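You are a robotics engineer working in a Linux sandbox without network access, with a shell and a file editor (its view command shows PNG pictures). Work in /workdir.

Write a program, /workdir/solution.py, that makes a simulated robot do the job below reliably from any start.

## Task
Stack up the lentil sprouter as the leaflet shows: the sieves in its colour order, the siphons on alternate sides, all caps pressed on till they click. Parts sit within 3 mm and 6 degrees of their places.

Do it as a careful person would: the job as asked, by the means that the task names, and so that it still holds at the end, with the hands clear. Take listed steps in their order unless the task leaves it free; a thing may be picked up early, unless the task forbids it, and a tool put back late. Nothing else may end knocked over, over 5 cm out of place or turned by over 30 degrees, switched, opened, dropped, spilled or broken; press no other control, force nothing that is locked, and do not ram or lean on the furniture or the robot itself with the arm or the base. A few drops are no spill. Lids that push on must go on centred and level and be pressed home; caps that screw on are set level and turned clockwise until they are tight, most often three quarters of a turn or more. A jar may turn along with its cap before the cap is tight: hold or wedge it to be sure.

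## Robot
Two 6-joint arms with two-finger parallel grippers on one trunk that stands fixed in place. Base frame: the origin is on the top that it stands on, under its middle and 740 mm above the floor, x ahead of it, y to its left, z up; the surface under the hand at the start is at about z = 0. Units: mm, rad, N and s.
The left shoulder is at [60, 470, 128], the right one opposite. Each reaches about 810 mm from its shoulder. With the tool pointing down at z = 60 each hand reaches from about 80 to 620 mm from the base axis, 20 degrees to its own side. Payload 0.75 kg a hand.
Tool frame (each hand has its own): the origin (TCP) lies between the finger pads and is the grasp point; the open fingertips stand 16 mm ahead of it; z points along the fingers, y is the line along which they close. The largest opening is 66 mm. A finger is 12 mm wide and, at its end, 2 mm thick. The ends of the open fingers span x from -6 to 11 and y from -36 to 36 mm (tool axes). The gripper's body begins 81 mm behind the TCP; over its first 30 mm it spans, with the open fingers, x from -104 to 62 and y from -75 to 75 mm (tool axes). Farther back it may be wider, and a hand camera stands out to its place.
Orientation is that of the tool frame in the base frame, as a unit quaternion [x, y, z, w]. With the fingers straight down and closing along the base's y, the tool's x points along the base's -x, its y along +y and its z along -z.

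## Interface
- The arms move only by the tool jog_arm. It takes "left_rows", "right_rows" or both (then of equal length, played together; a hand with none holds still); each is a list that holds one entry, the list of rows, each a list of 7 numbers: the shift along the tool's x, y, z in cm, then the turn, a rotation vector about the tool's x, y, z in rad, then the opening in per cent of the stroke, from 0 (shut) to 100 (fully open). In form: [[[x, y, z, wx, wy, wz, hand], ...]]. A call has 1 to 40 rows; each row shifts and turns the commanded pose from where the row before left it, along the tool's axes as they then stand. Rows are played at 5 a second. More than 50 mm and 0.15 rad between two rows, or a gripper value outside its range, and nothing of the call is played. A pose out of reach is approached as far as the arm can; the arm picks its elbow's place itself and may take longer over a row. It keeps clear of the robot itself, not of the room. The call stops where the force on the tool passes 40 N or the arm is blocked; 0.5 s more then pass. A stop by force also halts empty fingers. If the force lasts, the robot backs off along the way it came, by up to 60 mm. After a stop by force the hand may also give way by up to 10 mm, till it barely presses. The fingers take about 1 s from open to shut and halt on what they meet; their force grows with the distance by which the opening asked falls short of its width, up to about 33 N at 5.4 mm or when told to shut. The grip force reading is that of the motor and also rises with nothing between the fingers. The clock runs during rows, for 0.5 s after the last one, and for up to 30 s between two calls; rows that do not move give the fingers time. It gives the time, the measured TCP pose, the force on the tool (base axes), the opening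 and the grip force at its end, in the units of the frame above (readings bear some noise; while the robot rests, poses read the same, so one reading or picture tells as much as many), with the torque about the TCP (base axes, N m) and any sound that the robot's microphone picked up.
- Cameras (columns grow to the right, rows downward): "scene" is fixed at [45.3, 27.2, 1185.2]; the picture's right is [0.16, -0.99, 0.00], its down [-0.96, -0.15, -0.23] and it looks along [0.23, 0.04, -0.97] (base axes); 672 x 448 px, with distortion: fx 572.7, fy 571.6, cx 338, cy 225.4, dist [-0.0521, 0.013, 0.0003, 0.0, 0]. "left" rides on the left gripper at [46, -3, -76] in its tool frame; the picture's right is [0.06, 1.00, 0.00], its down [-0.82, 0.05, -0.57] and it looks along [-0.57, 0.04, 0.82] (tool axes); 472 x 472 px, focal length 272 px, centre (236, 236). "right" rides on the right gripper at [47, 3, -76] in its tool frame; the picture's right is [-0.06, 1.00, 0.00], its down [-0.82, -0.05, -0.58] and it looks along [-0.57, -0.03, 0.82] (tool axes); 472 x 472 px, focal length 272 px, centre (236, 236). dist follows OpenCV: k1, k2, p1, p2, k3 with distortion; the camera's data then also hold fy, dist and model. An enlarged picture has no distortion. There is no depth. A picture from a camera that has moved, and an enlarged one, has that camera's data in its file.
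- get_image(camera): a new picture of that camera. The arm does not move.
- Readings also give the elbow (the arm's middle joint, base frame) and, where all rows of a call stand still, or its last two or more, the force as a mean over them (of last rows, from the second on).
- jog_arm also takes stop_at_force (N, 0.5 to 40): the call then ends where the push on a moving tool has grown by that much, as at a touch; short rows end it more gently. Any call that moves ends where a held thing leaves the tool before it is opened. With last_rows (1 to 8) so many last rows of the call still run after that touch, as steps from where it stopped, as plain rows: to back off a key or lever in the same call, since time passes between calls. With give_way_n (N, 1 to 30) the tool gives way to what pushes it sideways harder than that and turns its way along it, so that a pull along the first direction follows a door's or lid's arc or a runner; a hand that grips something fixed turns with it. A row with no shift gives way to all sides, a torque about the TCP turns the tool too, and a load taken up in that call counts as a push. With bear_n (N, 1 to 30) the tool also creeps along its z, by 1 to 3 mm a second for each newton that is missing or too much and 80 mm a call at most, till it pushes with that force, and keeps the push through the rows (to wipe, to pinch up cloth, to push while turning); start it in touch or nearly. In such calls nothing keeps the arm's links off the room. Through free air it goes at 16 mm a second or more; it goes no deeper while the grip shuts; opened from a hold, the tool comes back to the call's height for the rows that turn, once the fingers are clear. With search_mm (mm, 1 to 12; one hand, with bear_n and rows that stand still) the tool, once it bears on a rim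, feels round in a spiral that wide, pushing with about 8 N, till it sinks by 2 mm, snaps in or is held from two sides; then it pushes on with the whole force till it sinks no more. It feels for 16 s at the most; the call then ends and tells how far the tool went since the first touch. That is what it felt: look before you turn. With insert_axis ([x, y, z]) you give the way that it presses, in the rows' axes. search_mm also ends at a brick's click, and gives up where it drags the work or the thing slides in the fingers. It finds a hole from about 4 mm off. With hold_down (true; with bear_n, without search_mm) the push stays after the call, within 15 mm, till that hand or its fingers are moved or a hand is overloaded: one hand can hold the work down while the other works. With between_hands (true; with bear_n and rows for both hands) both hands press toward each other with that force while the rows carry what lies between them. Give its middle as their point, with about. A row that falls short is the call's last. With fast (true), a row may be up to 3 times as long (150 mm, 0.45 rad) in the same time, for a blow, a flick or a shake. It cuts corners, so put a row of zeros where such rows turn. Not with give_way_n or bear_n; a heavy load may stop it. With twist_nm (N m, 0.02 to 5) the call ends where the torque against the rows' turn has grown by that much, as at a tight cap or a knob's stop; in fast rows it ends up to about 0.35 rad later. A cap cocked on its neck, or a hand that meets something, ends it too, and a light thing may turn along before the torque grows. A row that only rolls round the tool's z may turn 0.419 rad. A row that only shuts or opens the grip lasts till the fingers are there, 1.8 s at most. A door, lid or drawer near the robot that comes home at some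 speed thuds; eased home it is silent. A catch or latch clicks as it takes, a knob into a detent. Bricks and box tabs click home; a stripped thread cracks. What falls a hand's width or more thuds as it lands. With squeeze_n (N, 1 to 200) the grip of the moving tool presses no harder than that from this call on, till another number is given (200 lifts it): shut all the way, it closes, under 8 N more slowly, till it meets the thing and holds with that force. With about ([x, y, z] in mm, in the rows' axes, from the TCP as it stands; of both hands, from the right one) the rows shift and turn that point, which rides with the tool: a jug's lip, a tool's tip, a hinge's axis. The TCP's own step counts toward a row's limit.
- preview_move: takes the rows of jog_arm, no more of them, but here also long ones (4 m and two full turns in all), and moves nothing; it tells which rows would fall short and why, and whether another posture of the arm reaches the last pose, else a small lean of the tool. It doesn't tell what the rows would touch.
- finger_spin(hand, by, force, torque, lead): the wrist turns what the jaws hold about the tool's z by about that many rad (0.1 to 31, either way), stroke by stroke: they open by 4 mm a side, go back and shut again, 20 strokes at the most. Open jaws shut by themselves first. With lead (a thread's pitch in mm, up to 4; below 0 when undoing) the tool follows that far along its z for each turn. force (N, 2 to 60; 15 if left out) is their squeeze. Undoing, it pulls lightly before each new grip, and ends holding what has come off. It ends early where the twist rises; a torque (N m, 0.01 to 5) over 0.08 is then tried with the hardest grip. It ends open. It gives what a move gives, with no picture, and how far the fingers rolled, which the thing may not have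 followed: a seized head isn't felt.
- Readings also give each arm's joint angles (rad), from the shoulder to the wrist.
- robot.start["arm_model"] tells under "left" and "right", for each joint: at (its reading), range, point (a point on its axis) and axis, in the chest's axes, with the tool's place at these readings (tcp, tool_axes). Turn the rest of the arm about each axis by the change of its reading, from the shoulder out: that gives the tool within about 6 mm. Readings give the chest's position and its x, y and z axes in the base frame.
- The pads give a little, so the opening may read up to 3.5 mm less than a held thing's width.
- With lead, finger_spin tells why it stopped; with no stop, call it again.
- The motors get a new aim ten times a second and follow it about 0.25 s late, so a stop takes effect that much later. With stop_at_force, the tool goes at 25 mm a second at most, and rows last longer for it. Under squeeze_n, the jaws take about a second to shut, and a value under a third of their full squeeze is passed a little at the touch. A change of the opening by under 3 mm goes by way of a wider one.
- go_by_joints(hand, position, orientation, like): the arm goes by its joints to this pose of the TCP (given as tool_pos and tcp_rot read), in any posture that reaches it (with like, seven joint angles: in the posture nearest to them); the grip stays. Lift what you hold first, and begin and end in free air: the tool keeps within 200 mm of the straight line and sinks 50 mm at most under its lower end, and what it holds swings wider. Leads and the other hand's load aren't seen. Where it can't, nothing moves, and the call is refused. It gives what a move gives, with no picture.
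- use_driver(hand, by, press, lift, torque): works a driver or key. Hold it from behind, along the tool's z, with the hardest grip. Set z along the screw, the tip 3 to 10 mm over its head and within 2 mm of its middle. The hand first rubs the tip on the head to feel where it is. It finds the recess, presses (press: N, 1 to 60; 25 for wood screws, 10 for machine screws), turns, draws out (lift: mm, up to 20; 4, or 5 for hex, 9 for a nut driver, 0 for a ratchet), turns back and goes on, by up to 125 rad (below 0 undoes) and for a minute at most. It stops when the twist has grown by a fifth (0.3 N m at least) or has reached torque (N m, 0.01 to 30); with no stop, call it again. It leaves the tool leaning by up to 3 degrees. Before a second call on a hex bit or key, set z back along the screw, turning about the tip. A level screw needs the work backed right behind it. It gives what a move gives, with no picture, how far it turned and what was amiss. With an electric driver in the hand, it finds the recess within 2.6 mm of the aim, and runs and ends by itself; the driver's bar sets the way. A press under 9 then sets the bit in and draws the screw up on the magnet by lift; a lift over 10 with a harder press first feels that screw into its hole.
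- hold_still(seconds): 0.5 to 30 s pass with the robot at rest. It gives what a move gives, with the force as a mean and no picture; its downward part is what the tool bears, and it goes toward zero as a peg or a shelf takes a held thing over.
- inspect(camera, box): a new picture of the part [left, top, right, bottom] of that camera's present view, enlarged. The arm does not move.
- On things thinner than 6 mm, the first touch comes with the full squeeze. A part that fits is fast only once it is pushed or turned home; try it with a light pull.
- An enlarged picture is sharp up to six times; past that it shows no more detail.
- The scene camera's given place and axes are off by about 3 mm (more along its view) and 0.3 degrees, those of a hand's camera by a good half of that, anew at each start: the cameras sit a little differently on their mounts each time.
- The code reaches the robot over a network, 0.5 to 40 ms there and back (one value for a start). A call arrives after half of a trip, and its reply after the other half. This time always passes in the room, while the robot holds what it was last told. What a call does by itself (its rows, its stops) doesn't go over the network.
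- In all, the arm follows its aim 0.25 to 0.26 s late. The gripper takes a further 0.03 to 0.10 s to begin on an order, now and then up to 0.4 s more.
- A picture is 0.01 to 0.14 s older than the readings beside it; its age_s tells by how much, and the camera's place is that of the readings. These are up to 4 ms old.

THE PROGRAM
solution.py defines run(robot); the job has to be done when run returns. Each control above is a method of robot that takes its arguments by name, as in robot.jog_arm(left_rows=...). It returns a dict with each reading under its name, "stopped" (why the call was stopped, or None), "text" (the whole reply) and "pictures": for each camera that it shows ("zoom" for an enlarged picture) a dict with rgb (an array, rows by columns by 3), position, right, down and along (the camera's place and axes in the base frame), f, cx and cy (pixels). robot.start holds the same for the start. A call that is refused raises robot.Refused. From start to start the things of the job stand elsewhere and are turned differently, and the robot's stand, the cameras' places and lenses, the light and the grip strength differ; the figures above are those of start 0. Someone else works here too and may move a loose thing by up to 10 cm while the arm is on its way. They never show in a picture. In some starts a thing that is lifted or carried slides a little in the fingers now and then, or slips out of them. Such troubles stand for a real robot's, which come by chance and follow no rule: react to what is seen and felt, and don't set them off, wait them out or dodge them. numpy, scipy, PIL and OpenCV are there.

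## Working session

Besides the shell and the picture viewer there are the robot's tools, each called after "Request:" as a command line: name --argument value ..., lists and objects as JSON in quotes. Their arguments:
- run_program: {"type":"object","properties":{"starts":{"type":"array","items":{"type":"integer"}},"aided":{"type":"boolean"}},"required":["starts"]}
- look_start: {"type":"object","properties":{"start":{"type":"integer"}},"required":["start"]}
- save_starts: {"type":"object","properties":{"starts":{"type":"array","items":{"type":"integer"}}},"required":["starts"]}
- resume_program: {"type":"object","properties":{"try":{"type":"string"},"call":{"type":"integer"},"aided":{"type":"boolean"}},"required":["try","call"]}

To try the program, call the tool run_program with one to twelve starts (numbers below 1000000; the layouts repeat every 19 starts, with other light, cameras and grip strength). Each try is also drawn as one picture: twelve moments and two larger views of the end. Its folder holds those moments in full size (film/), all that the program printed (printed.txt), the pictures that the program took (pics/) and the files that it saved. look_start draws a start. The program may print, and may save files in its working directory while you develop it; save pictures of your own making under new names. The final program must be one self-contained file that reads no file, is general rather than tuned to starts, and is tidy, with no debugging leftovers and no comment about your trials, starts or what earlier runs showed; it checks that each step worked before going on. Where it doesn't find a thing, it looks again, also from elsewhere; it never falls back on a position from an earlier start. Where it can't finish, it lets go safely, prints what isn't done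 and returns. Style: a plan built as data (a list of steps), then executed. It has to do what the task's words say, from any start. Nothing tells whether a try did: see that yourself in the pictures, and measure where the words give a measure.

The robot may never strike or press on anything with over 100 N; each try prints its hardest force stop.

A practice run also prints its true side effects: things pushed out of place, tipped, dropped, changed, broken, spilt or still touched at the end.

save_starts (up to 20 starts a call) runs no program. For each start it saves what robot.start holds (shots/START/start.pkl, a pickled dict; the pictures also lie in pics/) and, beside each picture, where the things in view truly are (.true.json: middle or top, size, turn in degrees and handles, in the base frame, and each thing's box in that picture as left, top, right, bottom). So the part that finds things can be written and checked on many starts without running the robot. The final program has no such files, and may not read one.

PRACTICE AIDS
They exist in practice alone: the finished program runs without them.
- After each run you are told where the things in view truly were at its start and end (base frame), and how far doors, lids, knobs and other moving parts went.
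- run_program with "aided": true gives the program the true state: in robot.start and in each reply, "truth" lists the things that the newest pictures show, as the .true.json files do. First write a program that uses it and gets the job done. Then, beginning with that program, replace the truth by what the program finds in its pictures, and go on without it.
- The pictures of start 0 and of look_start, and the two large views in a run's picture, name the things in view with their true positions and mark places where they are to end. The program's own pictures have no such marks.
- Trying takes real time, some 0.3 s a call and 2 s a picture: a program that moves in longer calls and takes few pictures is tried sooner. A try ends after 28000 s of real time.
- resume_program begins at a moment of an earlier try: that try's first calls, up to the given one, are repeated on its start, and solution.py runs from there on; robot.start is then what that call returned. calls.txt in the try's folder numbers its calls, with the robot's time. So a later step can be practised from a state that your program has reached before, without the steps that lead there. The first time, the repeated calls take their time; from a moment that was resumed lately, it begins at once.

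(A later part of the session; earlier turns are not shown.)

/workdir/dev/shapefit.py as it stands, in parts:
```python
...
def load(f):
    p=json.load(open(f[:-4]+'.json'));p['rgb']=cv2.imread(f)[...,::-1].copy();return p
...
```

```bash
cd /workdir && cat src/c_fit.py && cat dev/lib0.py
```

```text
# ---------------------------------------------------------------- fitting shapes to a picture

class View:
    """A picture without distortion and the pose that its camera is believed to have."""

    def __init__(self, picture, camera=None, blocked=None):
        self.rgb = picture["rgb"].astype(np.float32)
        self.focal = picture["f"]
        self.centre = np.array([picture["cx"], picture["cy"]]) - 0.5
        self.camera = camera_of(picture) if camera is None else camera
        self.blocked = np.zeros(self.rgb.shape[:2], bool) if blocked is None else blocked

    @property
    def eye(self):
        return self.camera[:3, 3]

    def local(self, points):
        return (points - self.eye) @ self.camera[:3, :3]

    def pixels(self, points):
        local = self.local(points)
        return self.centre + self.focal * local[..., :2] / np.maximum(local[..., 2:], 1.0)

    def scale(self, point):
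        """Pixels to a millimetre at that point."""
        return self.focal / max(self.local(point)[2], 30.0)

    def shows(self, pixels, border=2):
        size = np.array(self.blocked.shape[::-1])
        whole = np.clip(np.round(pixels), 0, size - 1).astype(int)
        inside = ((pixels >= border) & (pixels <= size - 1 - border)).all(-1)
        return inside & ~self.blocked[whole[..., 1], whole[..., 0]]

    def on_plane(self, pixels, height):
        rays = np.c_[(np.atleast_2d(pixels) - self.centre) / self.focal,
                     np.ones(len(np.atleast_2d(pixels)))] @ self.camera[:3, :3].T
        return self.eye + rays * ((height - self.eye[2]) / np.minimum(rays[:, 2:], -1e-3))


def camera_of(picture):
    axes = np.array([picture[name] for name in ("right", "down", "along")]).T
    return pose(picture["position"], Rotation.from_matrix(axes).as_matrix())


def sample(image, pixels):
    """Values of image between its pixels; pixels is rows x columns x 2."""
    return cv2.remap(image, pixels.astype(np.float32), None, cv2.INTER_LINEAR,
                     borderMode=cv2.BORDER_REPLICATE)


def hidden_by(bodies, points, eye, margin):
    hidden = np.zeros(len(points), bool)
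    for shape, frame in bodies:
        back = inv(frame)
        for solid in shape.solids:
            hidden |= solid.hides(apply(back, points), apply(back, eye), margin)
    return hidden


def contour(view, bodies, covers=()):
    """The visible outline of (shape, pose) bodies: points, normals in the picture and tints."""
    pieces = []
    for shape, frame in bodies:
        for solid in shape.solids:
            points, tangents, outward = solid.outline(apply(inv(frame), view.eye))
            pieces.append((apply(frame, points), tangents @ frame[:3, :3].T,
                           outward @ frame[:3, :3].T, np.tile(shape.tint, (len(points), 1))))
    points, tangents, outward, tints = (np.vstack(columns) for columns in zip(*pieces))
    pixels = view.pixels(points)
    normals = unit(view.pixels(points + 0.1 * tangents) - pixels)[:, ::-1] * (1, -1)
    normals *= np.sign((normals * (view.pixels(points + 0.1 * outward) - pixels)).sum(1))[:, None]
    seen = np.flatnonzero(view.shows(pixels))
    seen = seen[~hidden_by(bodies, points[seen], view.eye, -0.15)]
    seen = seen[~hidden_by(covers, points[seen], view.eye, 1.2)]
    return points[seen], normals[seen], tints[seen]


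def edges_across(view, pixels, normals, tints, reach):
    """The strongest colour steps on each normal: their distances (pixels) and merits (0 to 1)."""
    steps = np.arange(-np.ceil(reach) - 1.5, np.ceil(reach) + 2, 0.5)
    lines = pixels[:, None] + steps[:, None] * normals[:, None]
    sideways = (normals[:, ::-1] * (1, -1))[:, None]
    colours = sum(sample(view.rgb, lines + k * sideways) for k in (-1.2, 0, 1.2)) / 3
    change = (colours[:, :-3] - colours[:, 3:]) / (
        (colours[:, :-3] + colours[:, 3:]).mean(2, keepdims=True) / 2 + 25)
    change = 1.8 * change - 0.8 * change.mean(2, keepdims=True)
    size = norm(change, axis=2)
    left, middle, right = size[:, :-2], size[:, 1:-1], size[:, 2:]
    peak = (middle >= left) & (middle > right) & (middle > 0.05) & view.shows(lines[:, 2:-3], 1)
    agrees = (change[:, 1:-1] * tints[:, None]).sum(2) / (middle + 1e-6)
    merits = peak * middle / (middle + 0.2) * np.clip(0.55 + 2 * agrees, 0.15, 1)
    places = steps[2:-3] + 0.25 + 0.25 * (left - right) / np.minimum(left + right - 2 * middle, -1e-6)
    best = np.argsort(-merits, axis=1)[:, :5]
    merits = np.take_along_axis(merits, best, 1)
    return np.where(merits > 0, np.take_along_axis(places, best, 1), 0), merits


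def edge_rates(view, points, normals, origin):
    """How far each outline point moves along its normal (pixels) as its body is nudged."""
    local = view.local(points)
    slope = np.c_[normals, -(normals * local[:, :2]).sum(1) / local[:, 2]] * view.focal / local[:, 2:]
    slope = slope @ view.camera[:3, :3].T
    return np.c_[slope, np.cross(points - origin, slope)]


@dataclass
class Fit:
    pose: np.ndarray
    support: float = 0.0        # share of the visible outline that lies on an edge
    count: int = 0              # visible outline points
    information: np.ndarray = field(default_factory=lambda: np.zeros((6, 6)))
    pull: np.ndarray = field(default_factory=lambda: np.zeros(6))


def fit(view, bodies, guess, doubt, covers=(), start=None, reach=6.0):
    """Moves a rigid group of (shape, pose in the group) until its outline lies on edges.

    guess and its covariance doubt hold the result in place where the picture does not.
    """
    frame = guess if start is None else start
    stiffness = inv(doubt)
    finest = max(0.7, 0.22 * view.scale(frame[:3, 3]))
    result = Fit(frame)
    for widths in np.geomspace(max(reach * 0.6, finest), finest, 12).reshape(3, 4):
        points, normals, tints = contour(view, [(s, frame @ p) for s, p in bodies], covers)
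        if len(points) < 8:
            return Fit(frame)
        places, merits = edges_across(view, view.pixels(points), normals, tints, 2 * widths[0] + 1)
        rates = edge_rates(view, points, normals, frame[:3, 3])
        strayed, step, rows = offset(frame, guess), np.zeros(6), np.arange(len(points))
        for width in np.repeat(widths, 2):
            misses = places - (rates @ step)[:, None]
            likely = merits * np.exp(-0.5 * (misses / width) ** 2)
            chosen = likely.argmax(1)
            weights = likely[rows, chosen] / width ** 2
            information = rates.T @ (rates * weights[:, None])
            step = np.linalg.solve(information + stiffness,
                                   rates.T @ (weights * places[rows, chosen]) - stiffness @ strayed)
        frame = nudged(frame, step)
        result = Fit(frame, np.minimum(likely.max(1) / 0.4, 1).mean(), len(points),
                     information, stiffness @ (strayed + step))
    return result


def spread(shift, turn):
    """A covariance of small steps from standard deviations, each one number or three."""
    return np.diag(np.r_[np.ones(3) * shift, np.ones(3) * turn] ** 2)


import numpy as np, pickle, time
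from scipy.spatial.transform import Rotation as Rot
np.set_printoptions(precision=2,suppress=True,linewidth=200)
def pose(R,p):
    T=np.eye(4);T[:3,:3]=R;T[:3,3]=p;return T
def rv(v): return Rot.from_rotvec(v).as_matrix()
def lg(R): return Rot.from_matrix(R).as_rotvec()
DOWN=np.diag([-1.,1,-1])
def down(yaw,pitch=0): return rv([0,0,np.radians(yaw)])@DOWN@rv([0,np.radians(pitch),0])
LOG=[]
class Arm:
    def __init__(s,robot,name):
        s.robot=robot;s.name=name;s.r=robot.start;s.cmd=s.read();s.open=100
    def read(s,r=None):
        r=r or s.r
        return pose(Rot.from_quat(r[s.name+'_tcp_rot']).as_matrix(),r[s.name+'_tool_pos'])
    def rows(s,T,step=30,turn=0.12,hold=0,open=None):
        if open is not None: s.open=open
        d=T[:3,3]-s.cmd[:3,3]; w=lg(s.cmd[:3,:3].T@T[:3,:3])
        n=max(1,int(np.ceil(max(np.linalg.norm(d)/step,np.linalg.norm(w)/turn))))
        rows=[];R=s.cmd[:3,:3]
        for i in range(n):
            rows.append([*(R.T@d/n/10),*(w/n),s.open]);R=R@rv(w/n)
        rows+=[[0]*6+[s.open]]*hold
        return [[float(v) for v in r] for r in rows]
    def go(s,T,step=30,turn=0.12,hold=0,open=None,tag='',**kw):
        rows=s.rows(T,step,turn,hold,open)
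        t=time.time()
        for k in range(0,len(rows),40):
            s.r=s.robot.jog_arm(**{s.name+'_rows':[rows[k:k+40]]},**kw)
        s.cmd=T.copy()
        s.show(tag,time.time()-t)
        return s.r
    def show(s,tag,dt=0):
        M=s.read();r=s.r
        print(tag,s.name[0],'t%.1f'%r['time'],'rt%.1f'%dt,'p',M[:3,3],'e',M[:3,3]-s.cmd[:3,3],np.degrees(lg(M[:3,:3]@s.cmd[:3,:3].T)),'F',r[s.name+'_force'],'g',r[s.name+'_finger_gap'],r[s.name+'_grip_force'],r['stopped'],r.get('sound',''))
        LOG.append((tag,s.name,s.cmd.copy(),{k:v for k,v in r.items() if k!='pictures'}))
    def by(s,d,**kw):
        T=s.cmd.copy();T[:3,3]+=d;return s.go(T,**kw)
def save(): pickle.dump(LOG,open('log.pkl','wb'))
def proj(p,X):
    d=np.asarray(X,float)-p['position'];z=d@p['along']
    x,y=d@p['right']/z,d@p['down']/z
    if 'dist' in p:
        k=p['dist'];r2=x*x+y*y;g=1+k[0]*r2+k[1]*r2*r2;x,y=x*g,y*g
    return np.array([p['cx']+p['f']*x,p['cy']+p.get('fy',p['f'])*y]),z
def zoom(robot,X,size):
    p=robot.start['pictures']['scene'];u,z=proj(p,X);h=max(size*p['f']/z/2,20)
    try: return robot.inspect(camera='scene',box=[float(max(0,u[0]-1.5*h)),float(max(0,u[1]-h)),float(min(672,u[0]+1.5*h)),float(min(448,u[1]+h))])
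    except robot.Refused as e: print('refused',e)
def things(robot,name): return [t for t in robot.start['truth'] if name in t['name']]
def back(p,u,z):
    x,y=(u[0]-p['cx'])/p['f'],(u[1]-p['cy'])/p.get('fy',p['f'])
    if 'dist' in p:
        x0,y0=x,y;k=p['dist']
        for i in range(5):
            r2=x*x+y*y;g=1+k[0]*r2+k[1]*r2*r2;x,y=x0/g,y0/g
    d=p['along']+x*p['right']+y*p['down'];return p['position']+d*(z-p['position'][2])/d[2]
AX=np.array([[0,0,1],[0,1,0],[0,1,0],[0,0,1],[0,1,0],[0,0,1.]])
LINK=np.array([[0,0,0],[59.55,0,300],[0,0,200],[0,0,100],[0,0,104.8],[0,0,95.]])
SH={'left':np.array([60,470,128.]),'right':np.array([60,-470,128.])}
SG={'left':np.array([-1,1,1,-1,1,-1.]),'right':np.ones(6)}
def fk(h,q,jac=False):
    R=np.eye(3);p=SH[h].copy();P=[];A=[]
    for a,l,qq in zip(AX,LINK,q):
        P.append(p);A.append(R@a);R=R@rv(a*qq);p=p+R@l
    if jac:
        P=np.array(P);A=np.array(A);return pose(R,p),np.vstack([np.cross(A,p-P).T,A.T]),P,A
    return pose(R,p)
def ik(h,T):
    w=T[:3,3]-199.8*T[:3,2]-SH[h];q1=np.arctan2(w[1],w[0]);r=np.hypot(w[0],w[1]);d=np.hypot(r,w[2])
    a=np.hypot(59.55,300);b=300;o=np.arctan2(59.55,300)
    e=np.arccos(np.clip((d*d-a*a-b*b)/(2*a*b),-1,1))
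    q2=np.arctan2(r,w[2])-np.arctan2(b*np.sin(e),a+b*np.cos(e))-o;q3=e+o
    M=(rv([0,0,q1])@rv([0,q2+q3,0])).T@T[:3,:3]
    return np.array([q1,q2,q3,np.arctan2(M[1,2],M[0,2]),np.arccos(M[2,2]),np.arctan2(M[2,1],-M[2,0])])
def qread(h,r):
    q=np.array(r[h+'_joint angles'])[[0,1,3,4,5,6]]*SG[h]
    T,J,_,_=fk(h,q,True)
    e=np.r_[(np.array(r[h+'_tool_pos'])-T[:3,3])/0.08,lg(Rot.from_quat(r[h+'_tcp_rot']).as_matrix()@T[:3,:3].T)/0.0007,np.zeros(6)]
    A=np.vstack([J[:3]/0.08,J[3:]/0.0007,np.eye(6)/0.0005])
    return q+np.linalg.lstsq(A,e,rcond=None)[0]
def path(A,Ts,tag='',**kw):
    rows=[]
    for T in Ts:
        D=np.linalg.inv(A.cmd)@T;rows.append([float(v) for v in (*(D[:3,3]/10),*lg(D[:3,:3]),A.open)]);A.cmd=T.copy()
    A.r=A.robot.jog_arm(**{A.name+'_rows':[rows]},**kw);A.show(tag)
def gbj(A,T):
    A.r=A.robot.go_by_joints(hand=A.name,position=[float(v) for v in T[:3,3]],orientation=[float(v) for v in Rot.from_matrix(T[:3,:3]).as_quat()]);A.cmd=T.copy();A.show('gbj')
def quiet(): Arm.show=lambda s,tag,dt=0:LOG.append((tag,s.name,s.cmd.copy(),{k:v for k,v in s.r.items() if k not in('pictures','truth')}))
```

```bash
cd /workdir && cat dev/shapefit.py dev/truepose.py dev/finger.py
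```

```text
import sys,json,glob,pickle
exec(open('src/a_geom.py').read()+open('src/b_shape.py').read()+open('src/c_fit.py').read())
sys.path.insert(0,'dev');from tile import tile
np.set_printoptions(precision=2,suppress=True,linewidth=200)
from types import SimpleNamespace as NS
def load(f):
    p=json.load(open(f[:-4]+'.json'));p['rgb']=cv2.imread(f)[...,::-1].copy();return p
def draw(view,bodies,covers=(),k=2,im=None):
    if im is None: im=cv2.resize(view.rgb[...,::-1].astype(np.uint8),None,fx=k,fy=k,interpolation=cv2.INTER_CUBIC)
    P,N,_=contour(view,bodies,covers)
    for u in view.pixels(P): cv2.circle(im,tuple(np.round(((u+.5)*k-.5)*16).astype(int)),10,(255,0,255),-1,cv2.LINE_AA,4)
    return im
W=unit(np.array([0,.5,1]));G=unit(np.array([-1,1,0.2]))
PAR=dict(tray=dict(L=120.4,W=85.4,c=7,b=37,w=3.4,bev=.5,dx=22.5,dt=16,dl=74,dw=2.4,px=41,pt=22,pw=8,fl=10),
 lid=dict(L=120,W=85,t=11.5,hl=14,hw=36,ht=30,cx=-35,cw=23,ct=20,cwall=5,px=38,pw=8,pt=20),
 pan=dict(L=120,W=85,w=4,ft=10,fc=10,FL=140,FW=105),
 sieve=dict(L=76,c=6,t=5,kw=12,kt=18),
 funnel=dict(R=25,h=14,r=10,h2=30,sw=13,t=42),
 cap=dict(w=15,h=13,w2=14,t=18),vent=dict(w=22,h=9,w2=21,t=14))
def make(k,p):
    p=NS(**p)
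    if k=='tray': return NS(tint=W,solids=[block(p.L,p.W,p.c,p.b,40,p.bev,p.w),block(p.dw,p.dl,1,p.fl,p.dt,.6,x=p.dx),post(p.pw,p.fl,p.pt,1,x=p.px)])
    if k=='lid': return NS(tint=G,solids=[block(p.L,p.W,1.5,7,p.t,.8),block(113,78,3,0,7),block(p.hl,p.hw,4,p.t,p.ht,2.2),post(p.cw,p.t,p.ct,.5,p.cwall,x=p.cx),post(p.pw,p.t,p.pt,1,x=p.px)])
    if k=='pan': return NS(tint=G,solids=[block(p.L,p.W,2,p.ft,40,.8,p.w),block(p.FL,p.FW,p.fc,0,p.ft)])
    if k=='sieve': return NS(tint=unit(np.array([1,.3,-.3])),solids=[block(p.L,p.L,p.c,0,p.t),post(p.kw,p.t,p.kt,.8)])
    if k=='funnel': return NS(tint=W,solids=[Solid([(FILLED,0),(p.R,0),(p.R,p.h),(p.r,p.h2),(FILLED,p.h2)]),post(p.sw,p.h2,p.t,1)])
    if k in('cap','vent'): return NS(tint=W if k=='vent' else unit(np.array([.6,-1,-.3])),solids=[post(p.w,0,p.h),post(p.w2,p.h,p.t,1)])
def calib(k,obs,free=None):
    par=dict(PAR[k]);names=free or list(par);views=[];poses=[]
    for f,px,z,yaw in obs:
        v=View(load(f));c=v.on_plane(np.array(px,float),z)[0];best=None
        for dy in np.arange(-10,11,5) if k in('tray','lid','sieve') else [0]:
          for dd in itertools.product((-2,0,2),(-2,0,2)):
            r=fit(v,[(make(k,par),np.eye(4))],flat(c[0]+dd[0],c[1]+dd[1],0,(yaw+dy)*DEG),spread([9,9,2],[.004,.004,.2]),reach=14)
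            if best is None or r.support>best.support: best=r
        views.append(v);poses.append(best.pose)
    for it in range(8):
        n=len(names);N=n+6*len(views);H=np.zeros((N,N));g=np.zeros(N)
        for i,nm in enumerate(names):
            w=1/(.15 if nm in('L','W','FL','FW','R') else 2)**2;H[i,i]=w;g[i]=w*(PAR[k][nm]-par[nm])
        for i,v in enumerate(views):
            T=poses[i];S=make(k,par);P,Nn,ti=contour(v,[(S,T)]);u=v.pixels(P);wd=max(1.2,5-it)
            pl,me=edges_across(v,u,Nn,ti,2*wd);lk=me*np.exp(-.5*(pl/wd)**2);ch=lk.argmax(1);w=lk.max(1);d=pl[np.arange(len(P)),ch]
            J=np.zeros((len(P),N));J[:,n+6*i:n+6*i+6]=edge_rates(v,P,Nn,T[:3,3])
            for j,nm in enumerate(names):
                P2,N2,_=contour(v,[(make(k,{**par,nm:par[nm]+.05}),T)]);u2=v.pixels(P2)
                D=norm(P[:,None]-P2[None],axis=2)+5*norm(Nn[:,None]-N2[None],axis=2);m=D.argmin(1)
                J[:,j]=np.clip(((u2[m]-u)*unit(Nn+N2[m])).sum(1)/.05,-1.2*v.scale(P[0]),1.2*v.scale(P[0]))*(D.min(1)<2)
            H+=J.T@(J*w[:,None]);g+=J.T@(w*d)
            pr=inv(spread([99,99,4],[.005,.005,9]));sl=slice(n+6*i,n+6*i+6);H[sl,sl]+=pr;g[sl]-=pr@offset(T,flat(*T[:2,3],0,yaw_of(T)))
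        x=np.linalg.solve(H,g)
        for j,nm in enumerate(names): par[nm]+=x[j]
        if 'bev' in par: par['bev']=max(par['bev'],.05)
        poses=[nudged(T,x[n+6*i:n+6*i+6]) for i,T in enumerate(poses)]
    sd=np.sqrt(np.diag(inv(H)))
    print(k,' '.join('%s=%.2f(%.2f)'%(nm,par[nm],s) for nm,s in zip(names,sd)),[round(T[2,3],1) for T in poses])
    return [draw(v,[(make(k,par),T)],k=1) for v,T in zip(views,poses)]
if __name__=='__main__':
    A='runs/003_start10/pics/%03d_zoom.png';B='runs/006_start13/pics/%03d_zoom.png';ims=[]
    ims+=calib('tray',[(A%10,(337,215),40,-51),(A%12,(335,215),40,-47),(B%6,(337,152),40,-28),(B%2,(336,224),40,-124)])[1:3]
    ims+=calib('lid',[(A%8,(332,237),11,142),(B%1,(335,215),11,51)])[1:]
    ims+=calib('pan',[(B%3,(352,148),40,-90)])
    ims+=calib('sieve',[(A%11,(380,163),5,-100),(B%5,(332,225),5,-10)])[1:]
    ims+=calib('funnel',[(A%9,(333,212),14,0),(B%4,(312,101),42,0)])[1:]
    ims+=calib('vent',[(A%11,(213,393),14,0),(B%7,(336,198),14,0)])[1:]
    ims+=calib('cap',[(A%11,(178,42),18,0)])
    tile(ims,'view/a.png',2)
exec(open('dev/shapefit.py').read().split("if __name__")[0])
import lib0
PAR['tray'].update(L=120.2,W=85.2,c=8.2,b=36.4,w=2.95,bev=0.2,dx=23,dt=16,dl=75.4,dw=2.2,px=42,pt=20.5,pw=7.7,fl=9)
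PAR['lid'].update(t=11,hl=14,hw=34,ht=29.7,cx=-36,cw=20.7,ct=20,cwall=4,px=39,pw=7.7,pt=21)
PAR['pan'].update(w=3.5,fc=12);PAR['sieve'].update(kw=11.8);PAR['funnel'].update(h=14.6,r=9.4,h2=31.2,sw=12,t=41.8)
S={k:make(k,PAR[k]) for k in PAR}
TINT=dict(green=G,orange=[1,.3,-.3],blue=[-1,0,1],yellow=[.3,1,-.3],purple=[-.3,-.5,1])
for c,t in TINT.items(): S[c]=make('sieve',PAR['sieve']);S[c].tint=unit(np.array(t,float))
def kind(n):
    for k in list(TINT)+['tray','lid','pan','funnel','cap']:
        if k in n: return k
FINGER=np.array([(7.5,-.7,17),(7.5,3.5,17),(-7.5,-.7,17),(-45,-.7,-55),(18,22,-40),(29,50,-55),(-45,50,-55)])
def fmask(p,tool,gap):
    v=View(p);m=np.zeros(v.blocked.shape,np.uint8)
    for s in (1,-1):
        u=v.pixels(apply(tool,(FINGER+[0,gap/2,0])*[1,s,1]));cv2.fillConvexPoly(m,cv2.convexHull(np.round(u).astype(np.int32)),1)
    return m>0
if __name__=='__main__':
  run=sys.argv[1];Lg=pickle.load(open(f'runs/{run}/log.pkl','rb'));truth=Lg.pop()
  bodies=[(S[kind(t['name'])],flat(*t['centre'][:2],0,t['yaw']*DEG)) for t in truth]
  out=[];ims=[]
  for i,(tag,h,cmd,r) in enumerate(Lg):
    if tag!='at': continue
    tool=pose(r[h+'_tool_pos'],Rotation.from_quat(r[h+'_tcp_rot']).as_matrix())
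    v=View(r['pic'],blocked=fmask(r['pic'],tool,66));O=pose(tool[:3,3])
    B=[(s,inv(O)@T) for s,T in bodies if v.shows(v.pixels(T[:3,3]),-20) and v.local(T[:3,3])[2]>30]
    if len(B)<3: continue
    v2=View({**r['pic'],'rgb':cv2.GaussianBlur(r['pic']['rgb'],(0,0),1.2)},blocked=v.blocked)
    P,N,ti=contour(v,[(s,O@T) for s,T in B]);P,N,ti=P[::3],N[::3],ti[::3]
    if len(P)<100: continue
    gx,gy=[cv2.GaussianBlur(cv2.Sobel(np.log(v2.rgb+25),-1,a,b),(0,0),.8) for a,b in((1,0),(0,1))]
    c=[]
    grid=np.array(list(itertools.product(np.arange(-6,6.1,.6),np.arange(-6,6.1,.6),np.arange(-6,6.1,1.2))))*DEG
    Rm=Rotation.from_rotvec(grid).as_matrix();U=v.pixels((P-O[:3,3])@Rm.transpose(0,2,1)+O[:3,3])
    sc=np.clip(-((sample(gx,U)*N[:,:1]+sample(gy,U)*N[:,1:])*ti).sum(2),0,.4).mean(1)
    best=max((fit(v,B,O,spread(15,.1),start=nudged(O,np.r_[0,0,0,grid[k]]),reach=7) for k in np.argsort(-sc)[[0,3,12]]),key=lambda f:f.support)
    best=fit(v,B,O,spread(15,.1),start=best.pose,reach=3)
    true=O@inv(best.pose)@tool
    out.append(dict(h=h,q=lib0.qread(h,r),tool=tool,true=true,sup=best.support,cov=inv(best.information+1e-6*np.eye(6)),prev=lib0.qread(h,Lg[i-1][3]),cam=inv(tool)@v.camera))
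    if len(out)%12==0: ims.append(draw(v,[(s,best.pose@T) for s,T in B],k=1));ims[-1][v.blocked]+=np.uint8([40,0,0]);print(h,round(best.support,2),offset(true,tool)/[1,1,1,DEG,DEG,DEG])
  pickle.dump(out,open(f'dev/{run}.pkl','wb'));tile(ims[:6],f'view/{run}.png',3)
exec(open('dev/shapefit.py').read().split("if __name__")[0])
from scipy.optimize import least_squares
obs=[]
def segs(p):
    x1,x2,z,sb,sx,sy,by=p;th=1.5
    return [((x1-1,0,z),(x2+1,0,z),(0,-1,0)),((x2-1.5*sb,1.5*by,z-1.5),(x2-36*sb,36*by,z-36),(0,-1,0)),((x1+1*sx,th+1*sy,z-1),(x1+25*sx,th+25*sy,z-25),(1,0,0))]
def pts(p,gap):
    P=[];T=[];O=[]
    for s in (1,-1):
        for a,b,o in segs(p):
            a,b=[(np.array(v)+[0,gap/2,0])*[1,s,1] for v in (a,b)]
            for t in np.linspace(0,1,12): P.append(a+t*(b-a));T.append(unit(b-a));O.append(np.array(o)*[1,s,1])
    return np.array(P),np.array(T),np.array(O)
for f in sorted(glob.glob('shots/*/start.pkl')):
    s=pickle.load(open(f,'rb'))
    for h in ('left','right'):
        tool=pose(s[h+'_tool_pos'],Rotation.from_quat(s[h+'_tcp_rot']).as_matrix());p=s['pictures'][h]
        obs.append((View(p,inv(tool)@camera_of(p)),s[h+'_finger_gap'],h))
for h in ('left','right'):
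    C=np.array([o[0].camera for o in obs if o[2]==h]);np.set_printoptions(precision=4);print(C.mean(0)[:3],C.std(0)[:3].max(0))
np.set_printoptions(precision=3)
p=np.array([6,-5,16,.35,.28,.3,.07]);D=np.zeros((len(obs),3));ids=list(range(len(obs)))
Lg=pickle.load(open('runs/004_start10/log.pkl','rb'));k10=2*sorted(glob.glob('shots/*/start.pkl')).index('shots/10/start.pkl')+1
for n,l in list(zip((60,62),(Lg[-3],Lg[-2])))*5:
    r=l[3];pp=load('runs/004_start10/pics/%03d_right.png'%n);obs.append((View(pp,obs[k10][0].camera),r['right_finger_gap'],'right'));ids.append(k10)
for wd in (6,5,4,3,2,1,1):
    H=np.zeros((7+D.size,)*2);g=np.zeros(len(H));rs=[]
    for i,(v,gap,h) in zip(ids,obs):
        P,T,O=pts(p,gap);P=P+D[i];u=v.pixels(P);N=unit(v.pixels(P+.1*T)-u)[:,::-1]*(1,-1);N*=np.sign((N*(v.pixels(P+.1*O)-u)).sum(1))[:,None]
        pl,me=edges_across(v,u,N,-np.ones((len(P),3))/1.7,2*wd+1);lk=me**3*np.exp(-.5*(pl/wd)**2);ch=lk.argmax(1);w=lk.max(1);d=pl[np.arange(len(P)),ch]
        R=edge_rates(v,P,N,np.zeros(3))[:,:3];J=np.zeros((len(P),len(H)));J[:,7+3*i:10+3*i]=R
        for j in range(7): J[:,j]=(R*(pts(p+np.eye(7)[j]*.01,gap)[0]+D[i]-P)).sum(1)/.01
        H+=J.T@(J*w[:,None]);g+=J.T@(w*d);rs.append(d)
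    H[7:,7:]+=np.eye(D.size)*.02;g[7:]-=.02*D.ravel();x=np.linalg.solve(H+1*np.eye(len(H)),g);p+=x[:7];D+=x[7:].reshape(-1,3)
print(p,np.median(np.abs(rs)),D.std(0),(D@obs[0][0].camera[:3,:3]).std(0),D[0::2].mean(0),D[1::2].mean(0));print(np.median(rs,0).round(1)[:36])
```

View /workdir/start0/pics/000_scene.png

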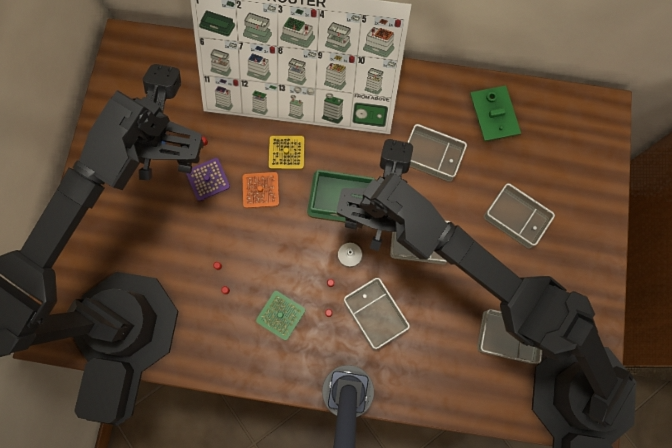

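```bash
cd /workdir && ls runs/001_start0/pics | head -30; ls shots/1 shots/1/pics; python3 -c "
import json
for t in json.load(open('shots/1/pics/000_scene.true.json')): print(t)
" 2>&1 | cut -c1-330 | head -30
```

```text
000_left.json
000_left.png
000_right.json
000_right.png
000_scene.json
000_scene.png
shots/1:
pics
start.pkl

shots/1/pics:
000_left.json
000_left.png
000_left.true.json
000_right.json
000_right.png
000_right.true.json
000_scene.json
000_scene.png
000_scene.true.json
time_s
things
```

```bash
cd /workdir && python3 -c "
import json
for t in json.load(open('shots/1/pics/000_scene.true.json'))['things']: print(t)
" 2>&1 | cut -c1-230 | head -30; ls runs/003_start10/pics | head -40 | tr '\n' ' '; ls view
```

```text
{'name': 'drip pan', 'centre': [358.0, 35.0, 20.0], 'size': [140.0, 105.0, 40.0], 'yaw': -90.0, 'tilt': 0, 'foot_top_z': [0.0, 40.0], 'box': [307, 224, 353, 258]}
{'name': 'sprouting tray', 'centre': [151.0, -112.0, 20.0], 'size': [120.0, 85.0, 40.0], 'yaw': -78.0, 'tilt': 0, 'foot_top_z': [0.0, 40.0], 'box': [274, 274, 322, 316]}
{'name': 'green seed sieve', 'centre': [420.0, 303.0, 9.0], 'size': [76.0, 76.0, 18.0], 'yaw': -113.0, 'tilt': 0, 'foot_top_z': [0.0, 19.0], 'box': [293, 192, 316, 207]}
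{'name': 'sprouting tray', 'centre': [185.0, -270.0, 20.0], 'size': [120.0, 85.0, 40.0], 'yaw': -139.0, 'tilt': 0, 'foot_top_z': [0.0, 40.0], 'box': [317, 304, 358, 346]}
{'name': 'orange seed sieve', 'centre': [289.0, 187.0, 9.0], 'size': [76.0, 76.0, 18.0], 'yaw': -100.0, 'tilt': 0, 'foot_top_z': [0.0, 19.0], 'box': [275, 220, 302, 239]}
{'name': 'sprouting tray', 'centre': [376.0, -138.0, 20.0], 'size': [120.0, 85.0, 40.0], 'yaw': -87.0, 'tilt': 0, 'foot_top_z': [0.0, 40.0], 'box': [365, 269, 390, 291]}
{'name': 'blue seed sieve', 'centre': [474.0, 495.0, 9.0], 'size': [76.0, 76.0, 18.0], 'yaw': -27.0, 'tilt': 0, 'foot_top_z': [0.0, 19.0], 'box': [281, 165, 301, 177]}
{'name': 'sprouting tray', 'centre': [358.0, -310.0, 20.0], 'size': [120.0, 85.0, 40.0], 'yaw': -93.0, 'tilt': 0, 'foot_top_z': [0.0, 40.0], 'box': [374, 285, 422, 330]}
{'name': 'yellow seed sieve', 'centre': [445.0, 163.0, 9.0], 'size': [76.0, 76.0, 18.0], 'yaw': -109.0, 'tilt': 0, 'foot_top_z': [0.0, 19.0], 'box': [319, 209, 345, 225]}
{'name': 'sprouting tray', 'centre': [520.0, -161.0, 20.0], 'size': [120.0, 85.0, 40.0], 'yaw': -92.0, 'tilt': 0, 'foot_top_z': [0.0, 40.0], 'box': [396, 254, 431, 277]}
{'name': 'purple seed sieve', 'centre': [337.0, 334.0, 9.0], 'size': [76.0, 76.0, 18.0], 'yaw': -108.0, 'tilt': 0, 'foot_top_z': [0.0, 19.0], 'box': [268, 195, 292, 211]}
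{'name': 'sprouter lid', 'centre': [497.0, -348.0, 15.0], 'size': [120.0, 85.0, 30.0], 'yaw': -69.0, 'tilt': 0, 'foot_top_z': [0.0, 30.0], 'box': [418, 282, 468, 317]}
{'name': 'watering funnel', 'centre': [207.0, 13.0, 21.0], 'size': [50.0, 50.0, 42.0], 'yaw': -85.0, 'tilt': 180, 'foot_top_z': [0.0, 42.0], 'box': [286, 257, 301, 274]}
{'name': 'siphon cap', 'centre': [168.0, 190.0, 9.0], 'size': [15.0, 15.0, 18.0], 'yaw': 43.0, 'tilt': 0, 'foot_top_z': [0.0, 19.0], 'box': [253, 237, 258, 244]}
{'name': 'siphon cap', 'centre': [208.0, 153.0, 9.0], 'size': [15.0, 15.0, 18.0], 'yaw': -81.0, 'tilt': 0, 'foot_top_z': [0.0, 19.0], 'box': [270, 238, 275, 245]}
{'name': 'siphon cap', 'centre': [236.0, 367.0, 9.0], 'size': [15.0, 15.0, 18.0], 'yaw': -61.0, 'tilt': 0, 'foot_top_z': [0.0, 19.0], 'box': [247, 203, 252, 210]}
000_left.json 000_left.png 000_right.json 000_right.png 000_scene.json 000_scene.png 001_zoom.json 001_zoom.png 002_zoom.json 002_zoom.png 003_zoom.json 003_zoom.png 004_zoom.json 004_zoom.png 005_zoom.json 005_zoom.png 006_zoom.json 006_zoom.png 007_zoom.json 007_zoom.png 008_zoom.json 008_zoom.png 009_zoom.json 009_zoom.png 010_zoom.json 010_zoom.png 011_zoom.json 011_zoom.png 012_zoom.json 012_zoom.png 013_zoom.json 013_zoom.png 007_start3.png
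008_start10.png
a.png
b.png
c.png
m0.png
m1.png
m2.png
m3.png
```

```bash
cd /workdir && python3 dev/tile.py view/a.png 3 0.75 shots/1/pics/000_scene.png shots/2/pics/000_scene.png shots/5/pics/000_scene.png shots/11/pics/000_scene.png shots/14/pics/000_scene.png shots/25/pics/000_scene.png; python3 dev/tile.py view/b.png 2 1 runs/003_start10/pics/001_zoom.png runs/003_start10/pics/002_zoom.png runs/003_start10/pics/003_zoom.png runs/003_start10/pics/004_zoom.png; cat dev/tile.py
```

```text
import sys,numpy as np,cv2
def tile(files,out,cols=2,scale=1.0,label=True):
    ims=[]
    for f in files:
        im=cv2.imread(f) if isinstance(f,str) else f
        if scale!=1: im=cv2.resize(im,None,fx=scale,fy=scale,interpolation=cv2.INTER_AREA if scale<1 else cv2.INTER_CUBIC)
        if label and isinstance(f,str): cv2.putText(im,f.split('/')[-1][:-4],(3,14),0,0.45,(0,255,255),1)
        ims.append(im)
    h=max(i.shape[0] for i in ims); w=max(i.shape[1] for i in ims)
    rows=(len(ims)+cols-1)//cols
    M=np.zeros((rows*h,cols*w,3),np.uint8)
    for k,i in enumerate(ims): M[k//cols*h:k//cols*h+i.shape[0],k%cols*w:k%cols*w+i.shape[1]]=i
    cv2.imwrite(out,M)
if __name__=='__main__':
    tile(sys.argv[4:],sys.argv[1],int(sys.argv[2]),float(sys.argv[3]))
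```

View /workdir/view/a.png

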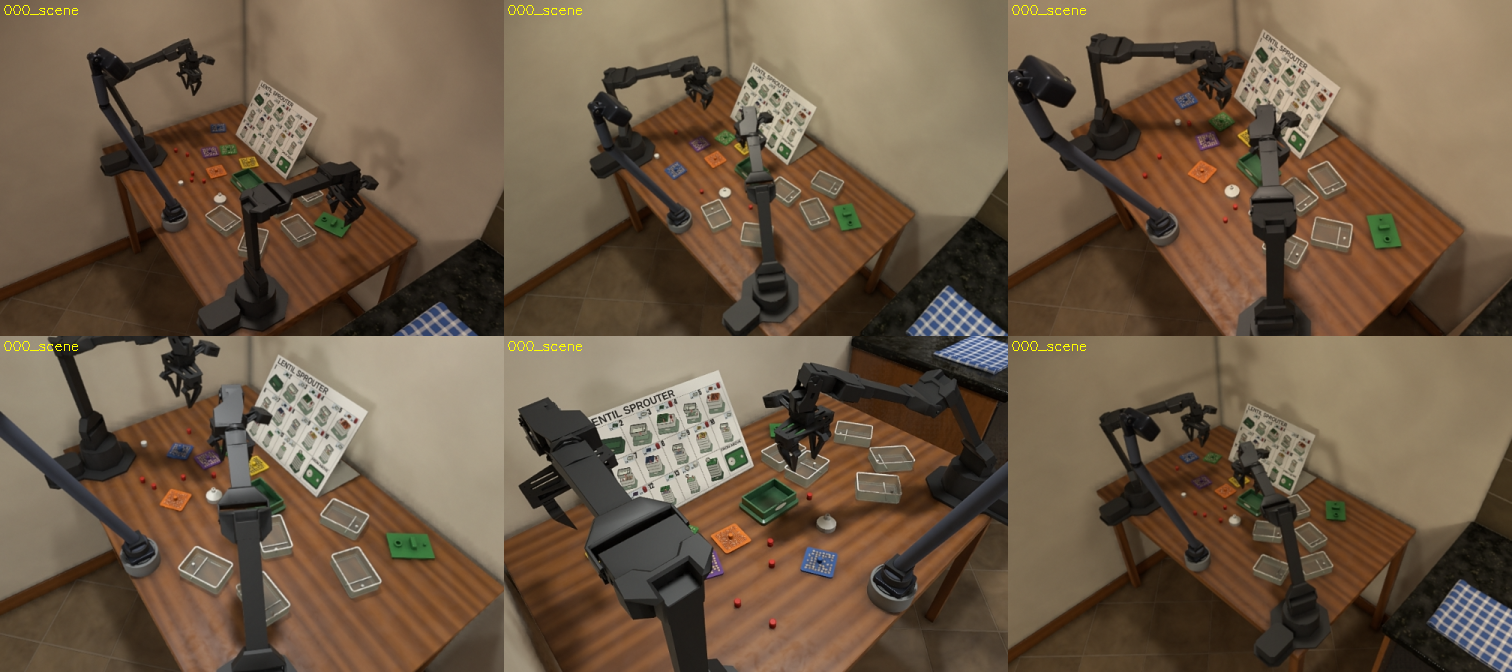

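View /workdir/view/b.png

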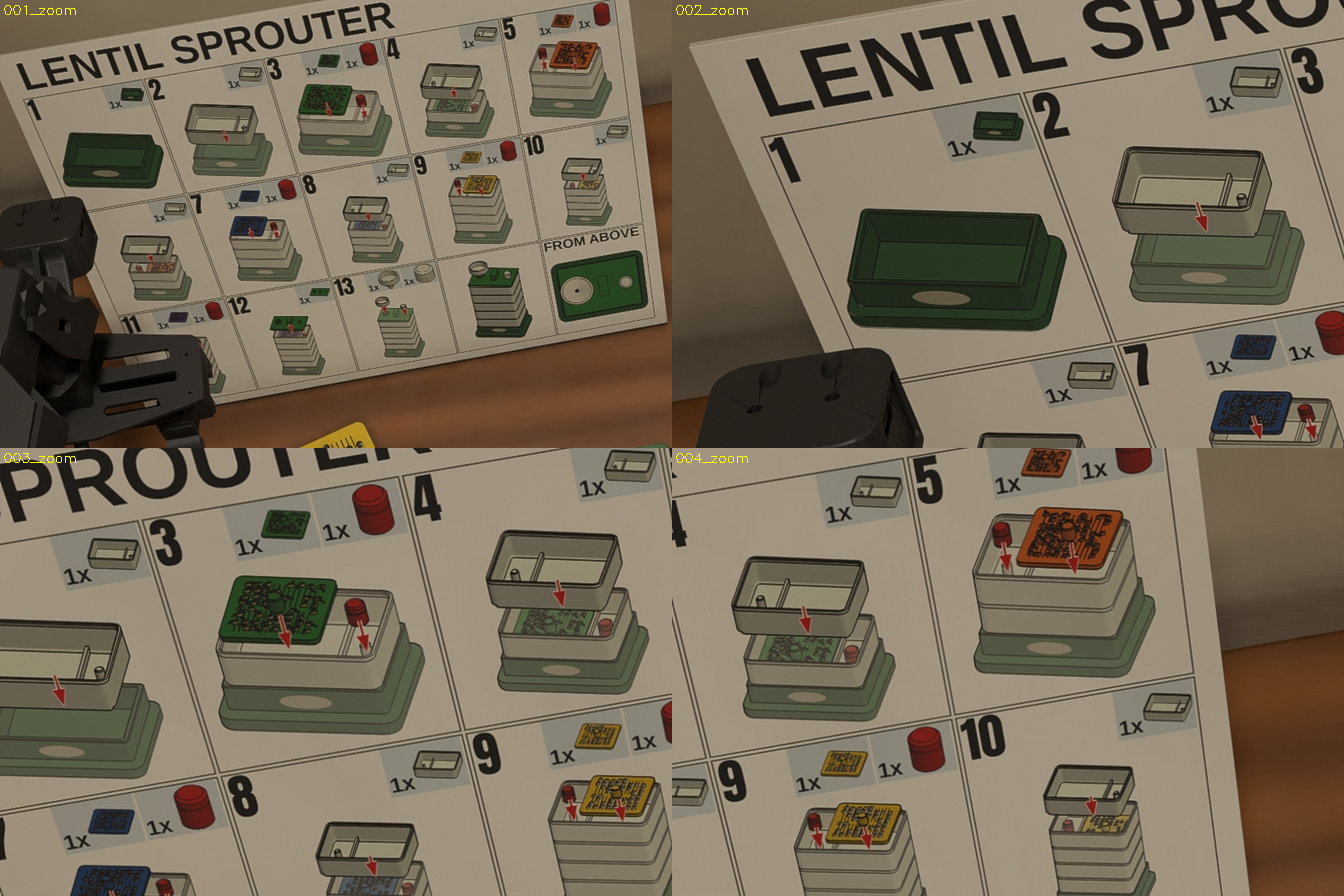

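```bash
cd /workdir && ls runs/006_start13/pics/*.png | tr '\n' ' '; python3 dev/tile.py view/a.png 4 0.75 $(ls runs/006_start13/pics/*right.png | tail -8)
```

```text
runs/006_start13/pics/000_left.png runs/006_start13/pics/000_right.png runs/006_start13/pics/000_scene.png runs/006_start13/pics/001_zoom.png runs/006_start13/pics/002_zoom.png runs/006_start13/pics/003_zoom.png runs/006_start13/pics/004_zoom.png runs/006_start13/pics/005_zoom.png runs/006_start13/pics/006_zoom.png runs/006_start13/pics/007_zoom.png runs/006_start13/pics/009_right.png runs/006_start13/pics/011_right.png runs/006_start13/pics/014_right.png runs/006_start13/pics/016_right.png runs/006_start13/pics/017_zoom.png runs/006_start13/pics/019_right.png runs/006_start13/pics/020_zoom.png runs/006_start13/pics/023_zoom.png runs/006_start13/pics/025_zoom.png runs/006_start13/pics/027_right.png runs/006_start13/pics/033_right.png runs/006_start13/pics/036_right.png runs/006_start13/pics/038_right.png runs/006_start13/pics/040_right.png runs/006_start13/pics/041_zoom.png runs/006_start13/pics/044_right.png runs/006_start13/pics/045_zoom.png runs/006_start13/pics/047_zoom.png runs/006_start13/pics/049_zoom.png runs/006_start13/pics/052_right.png 
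```

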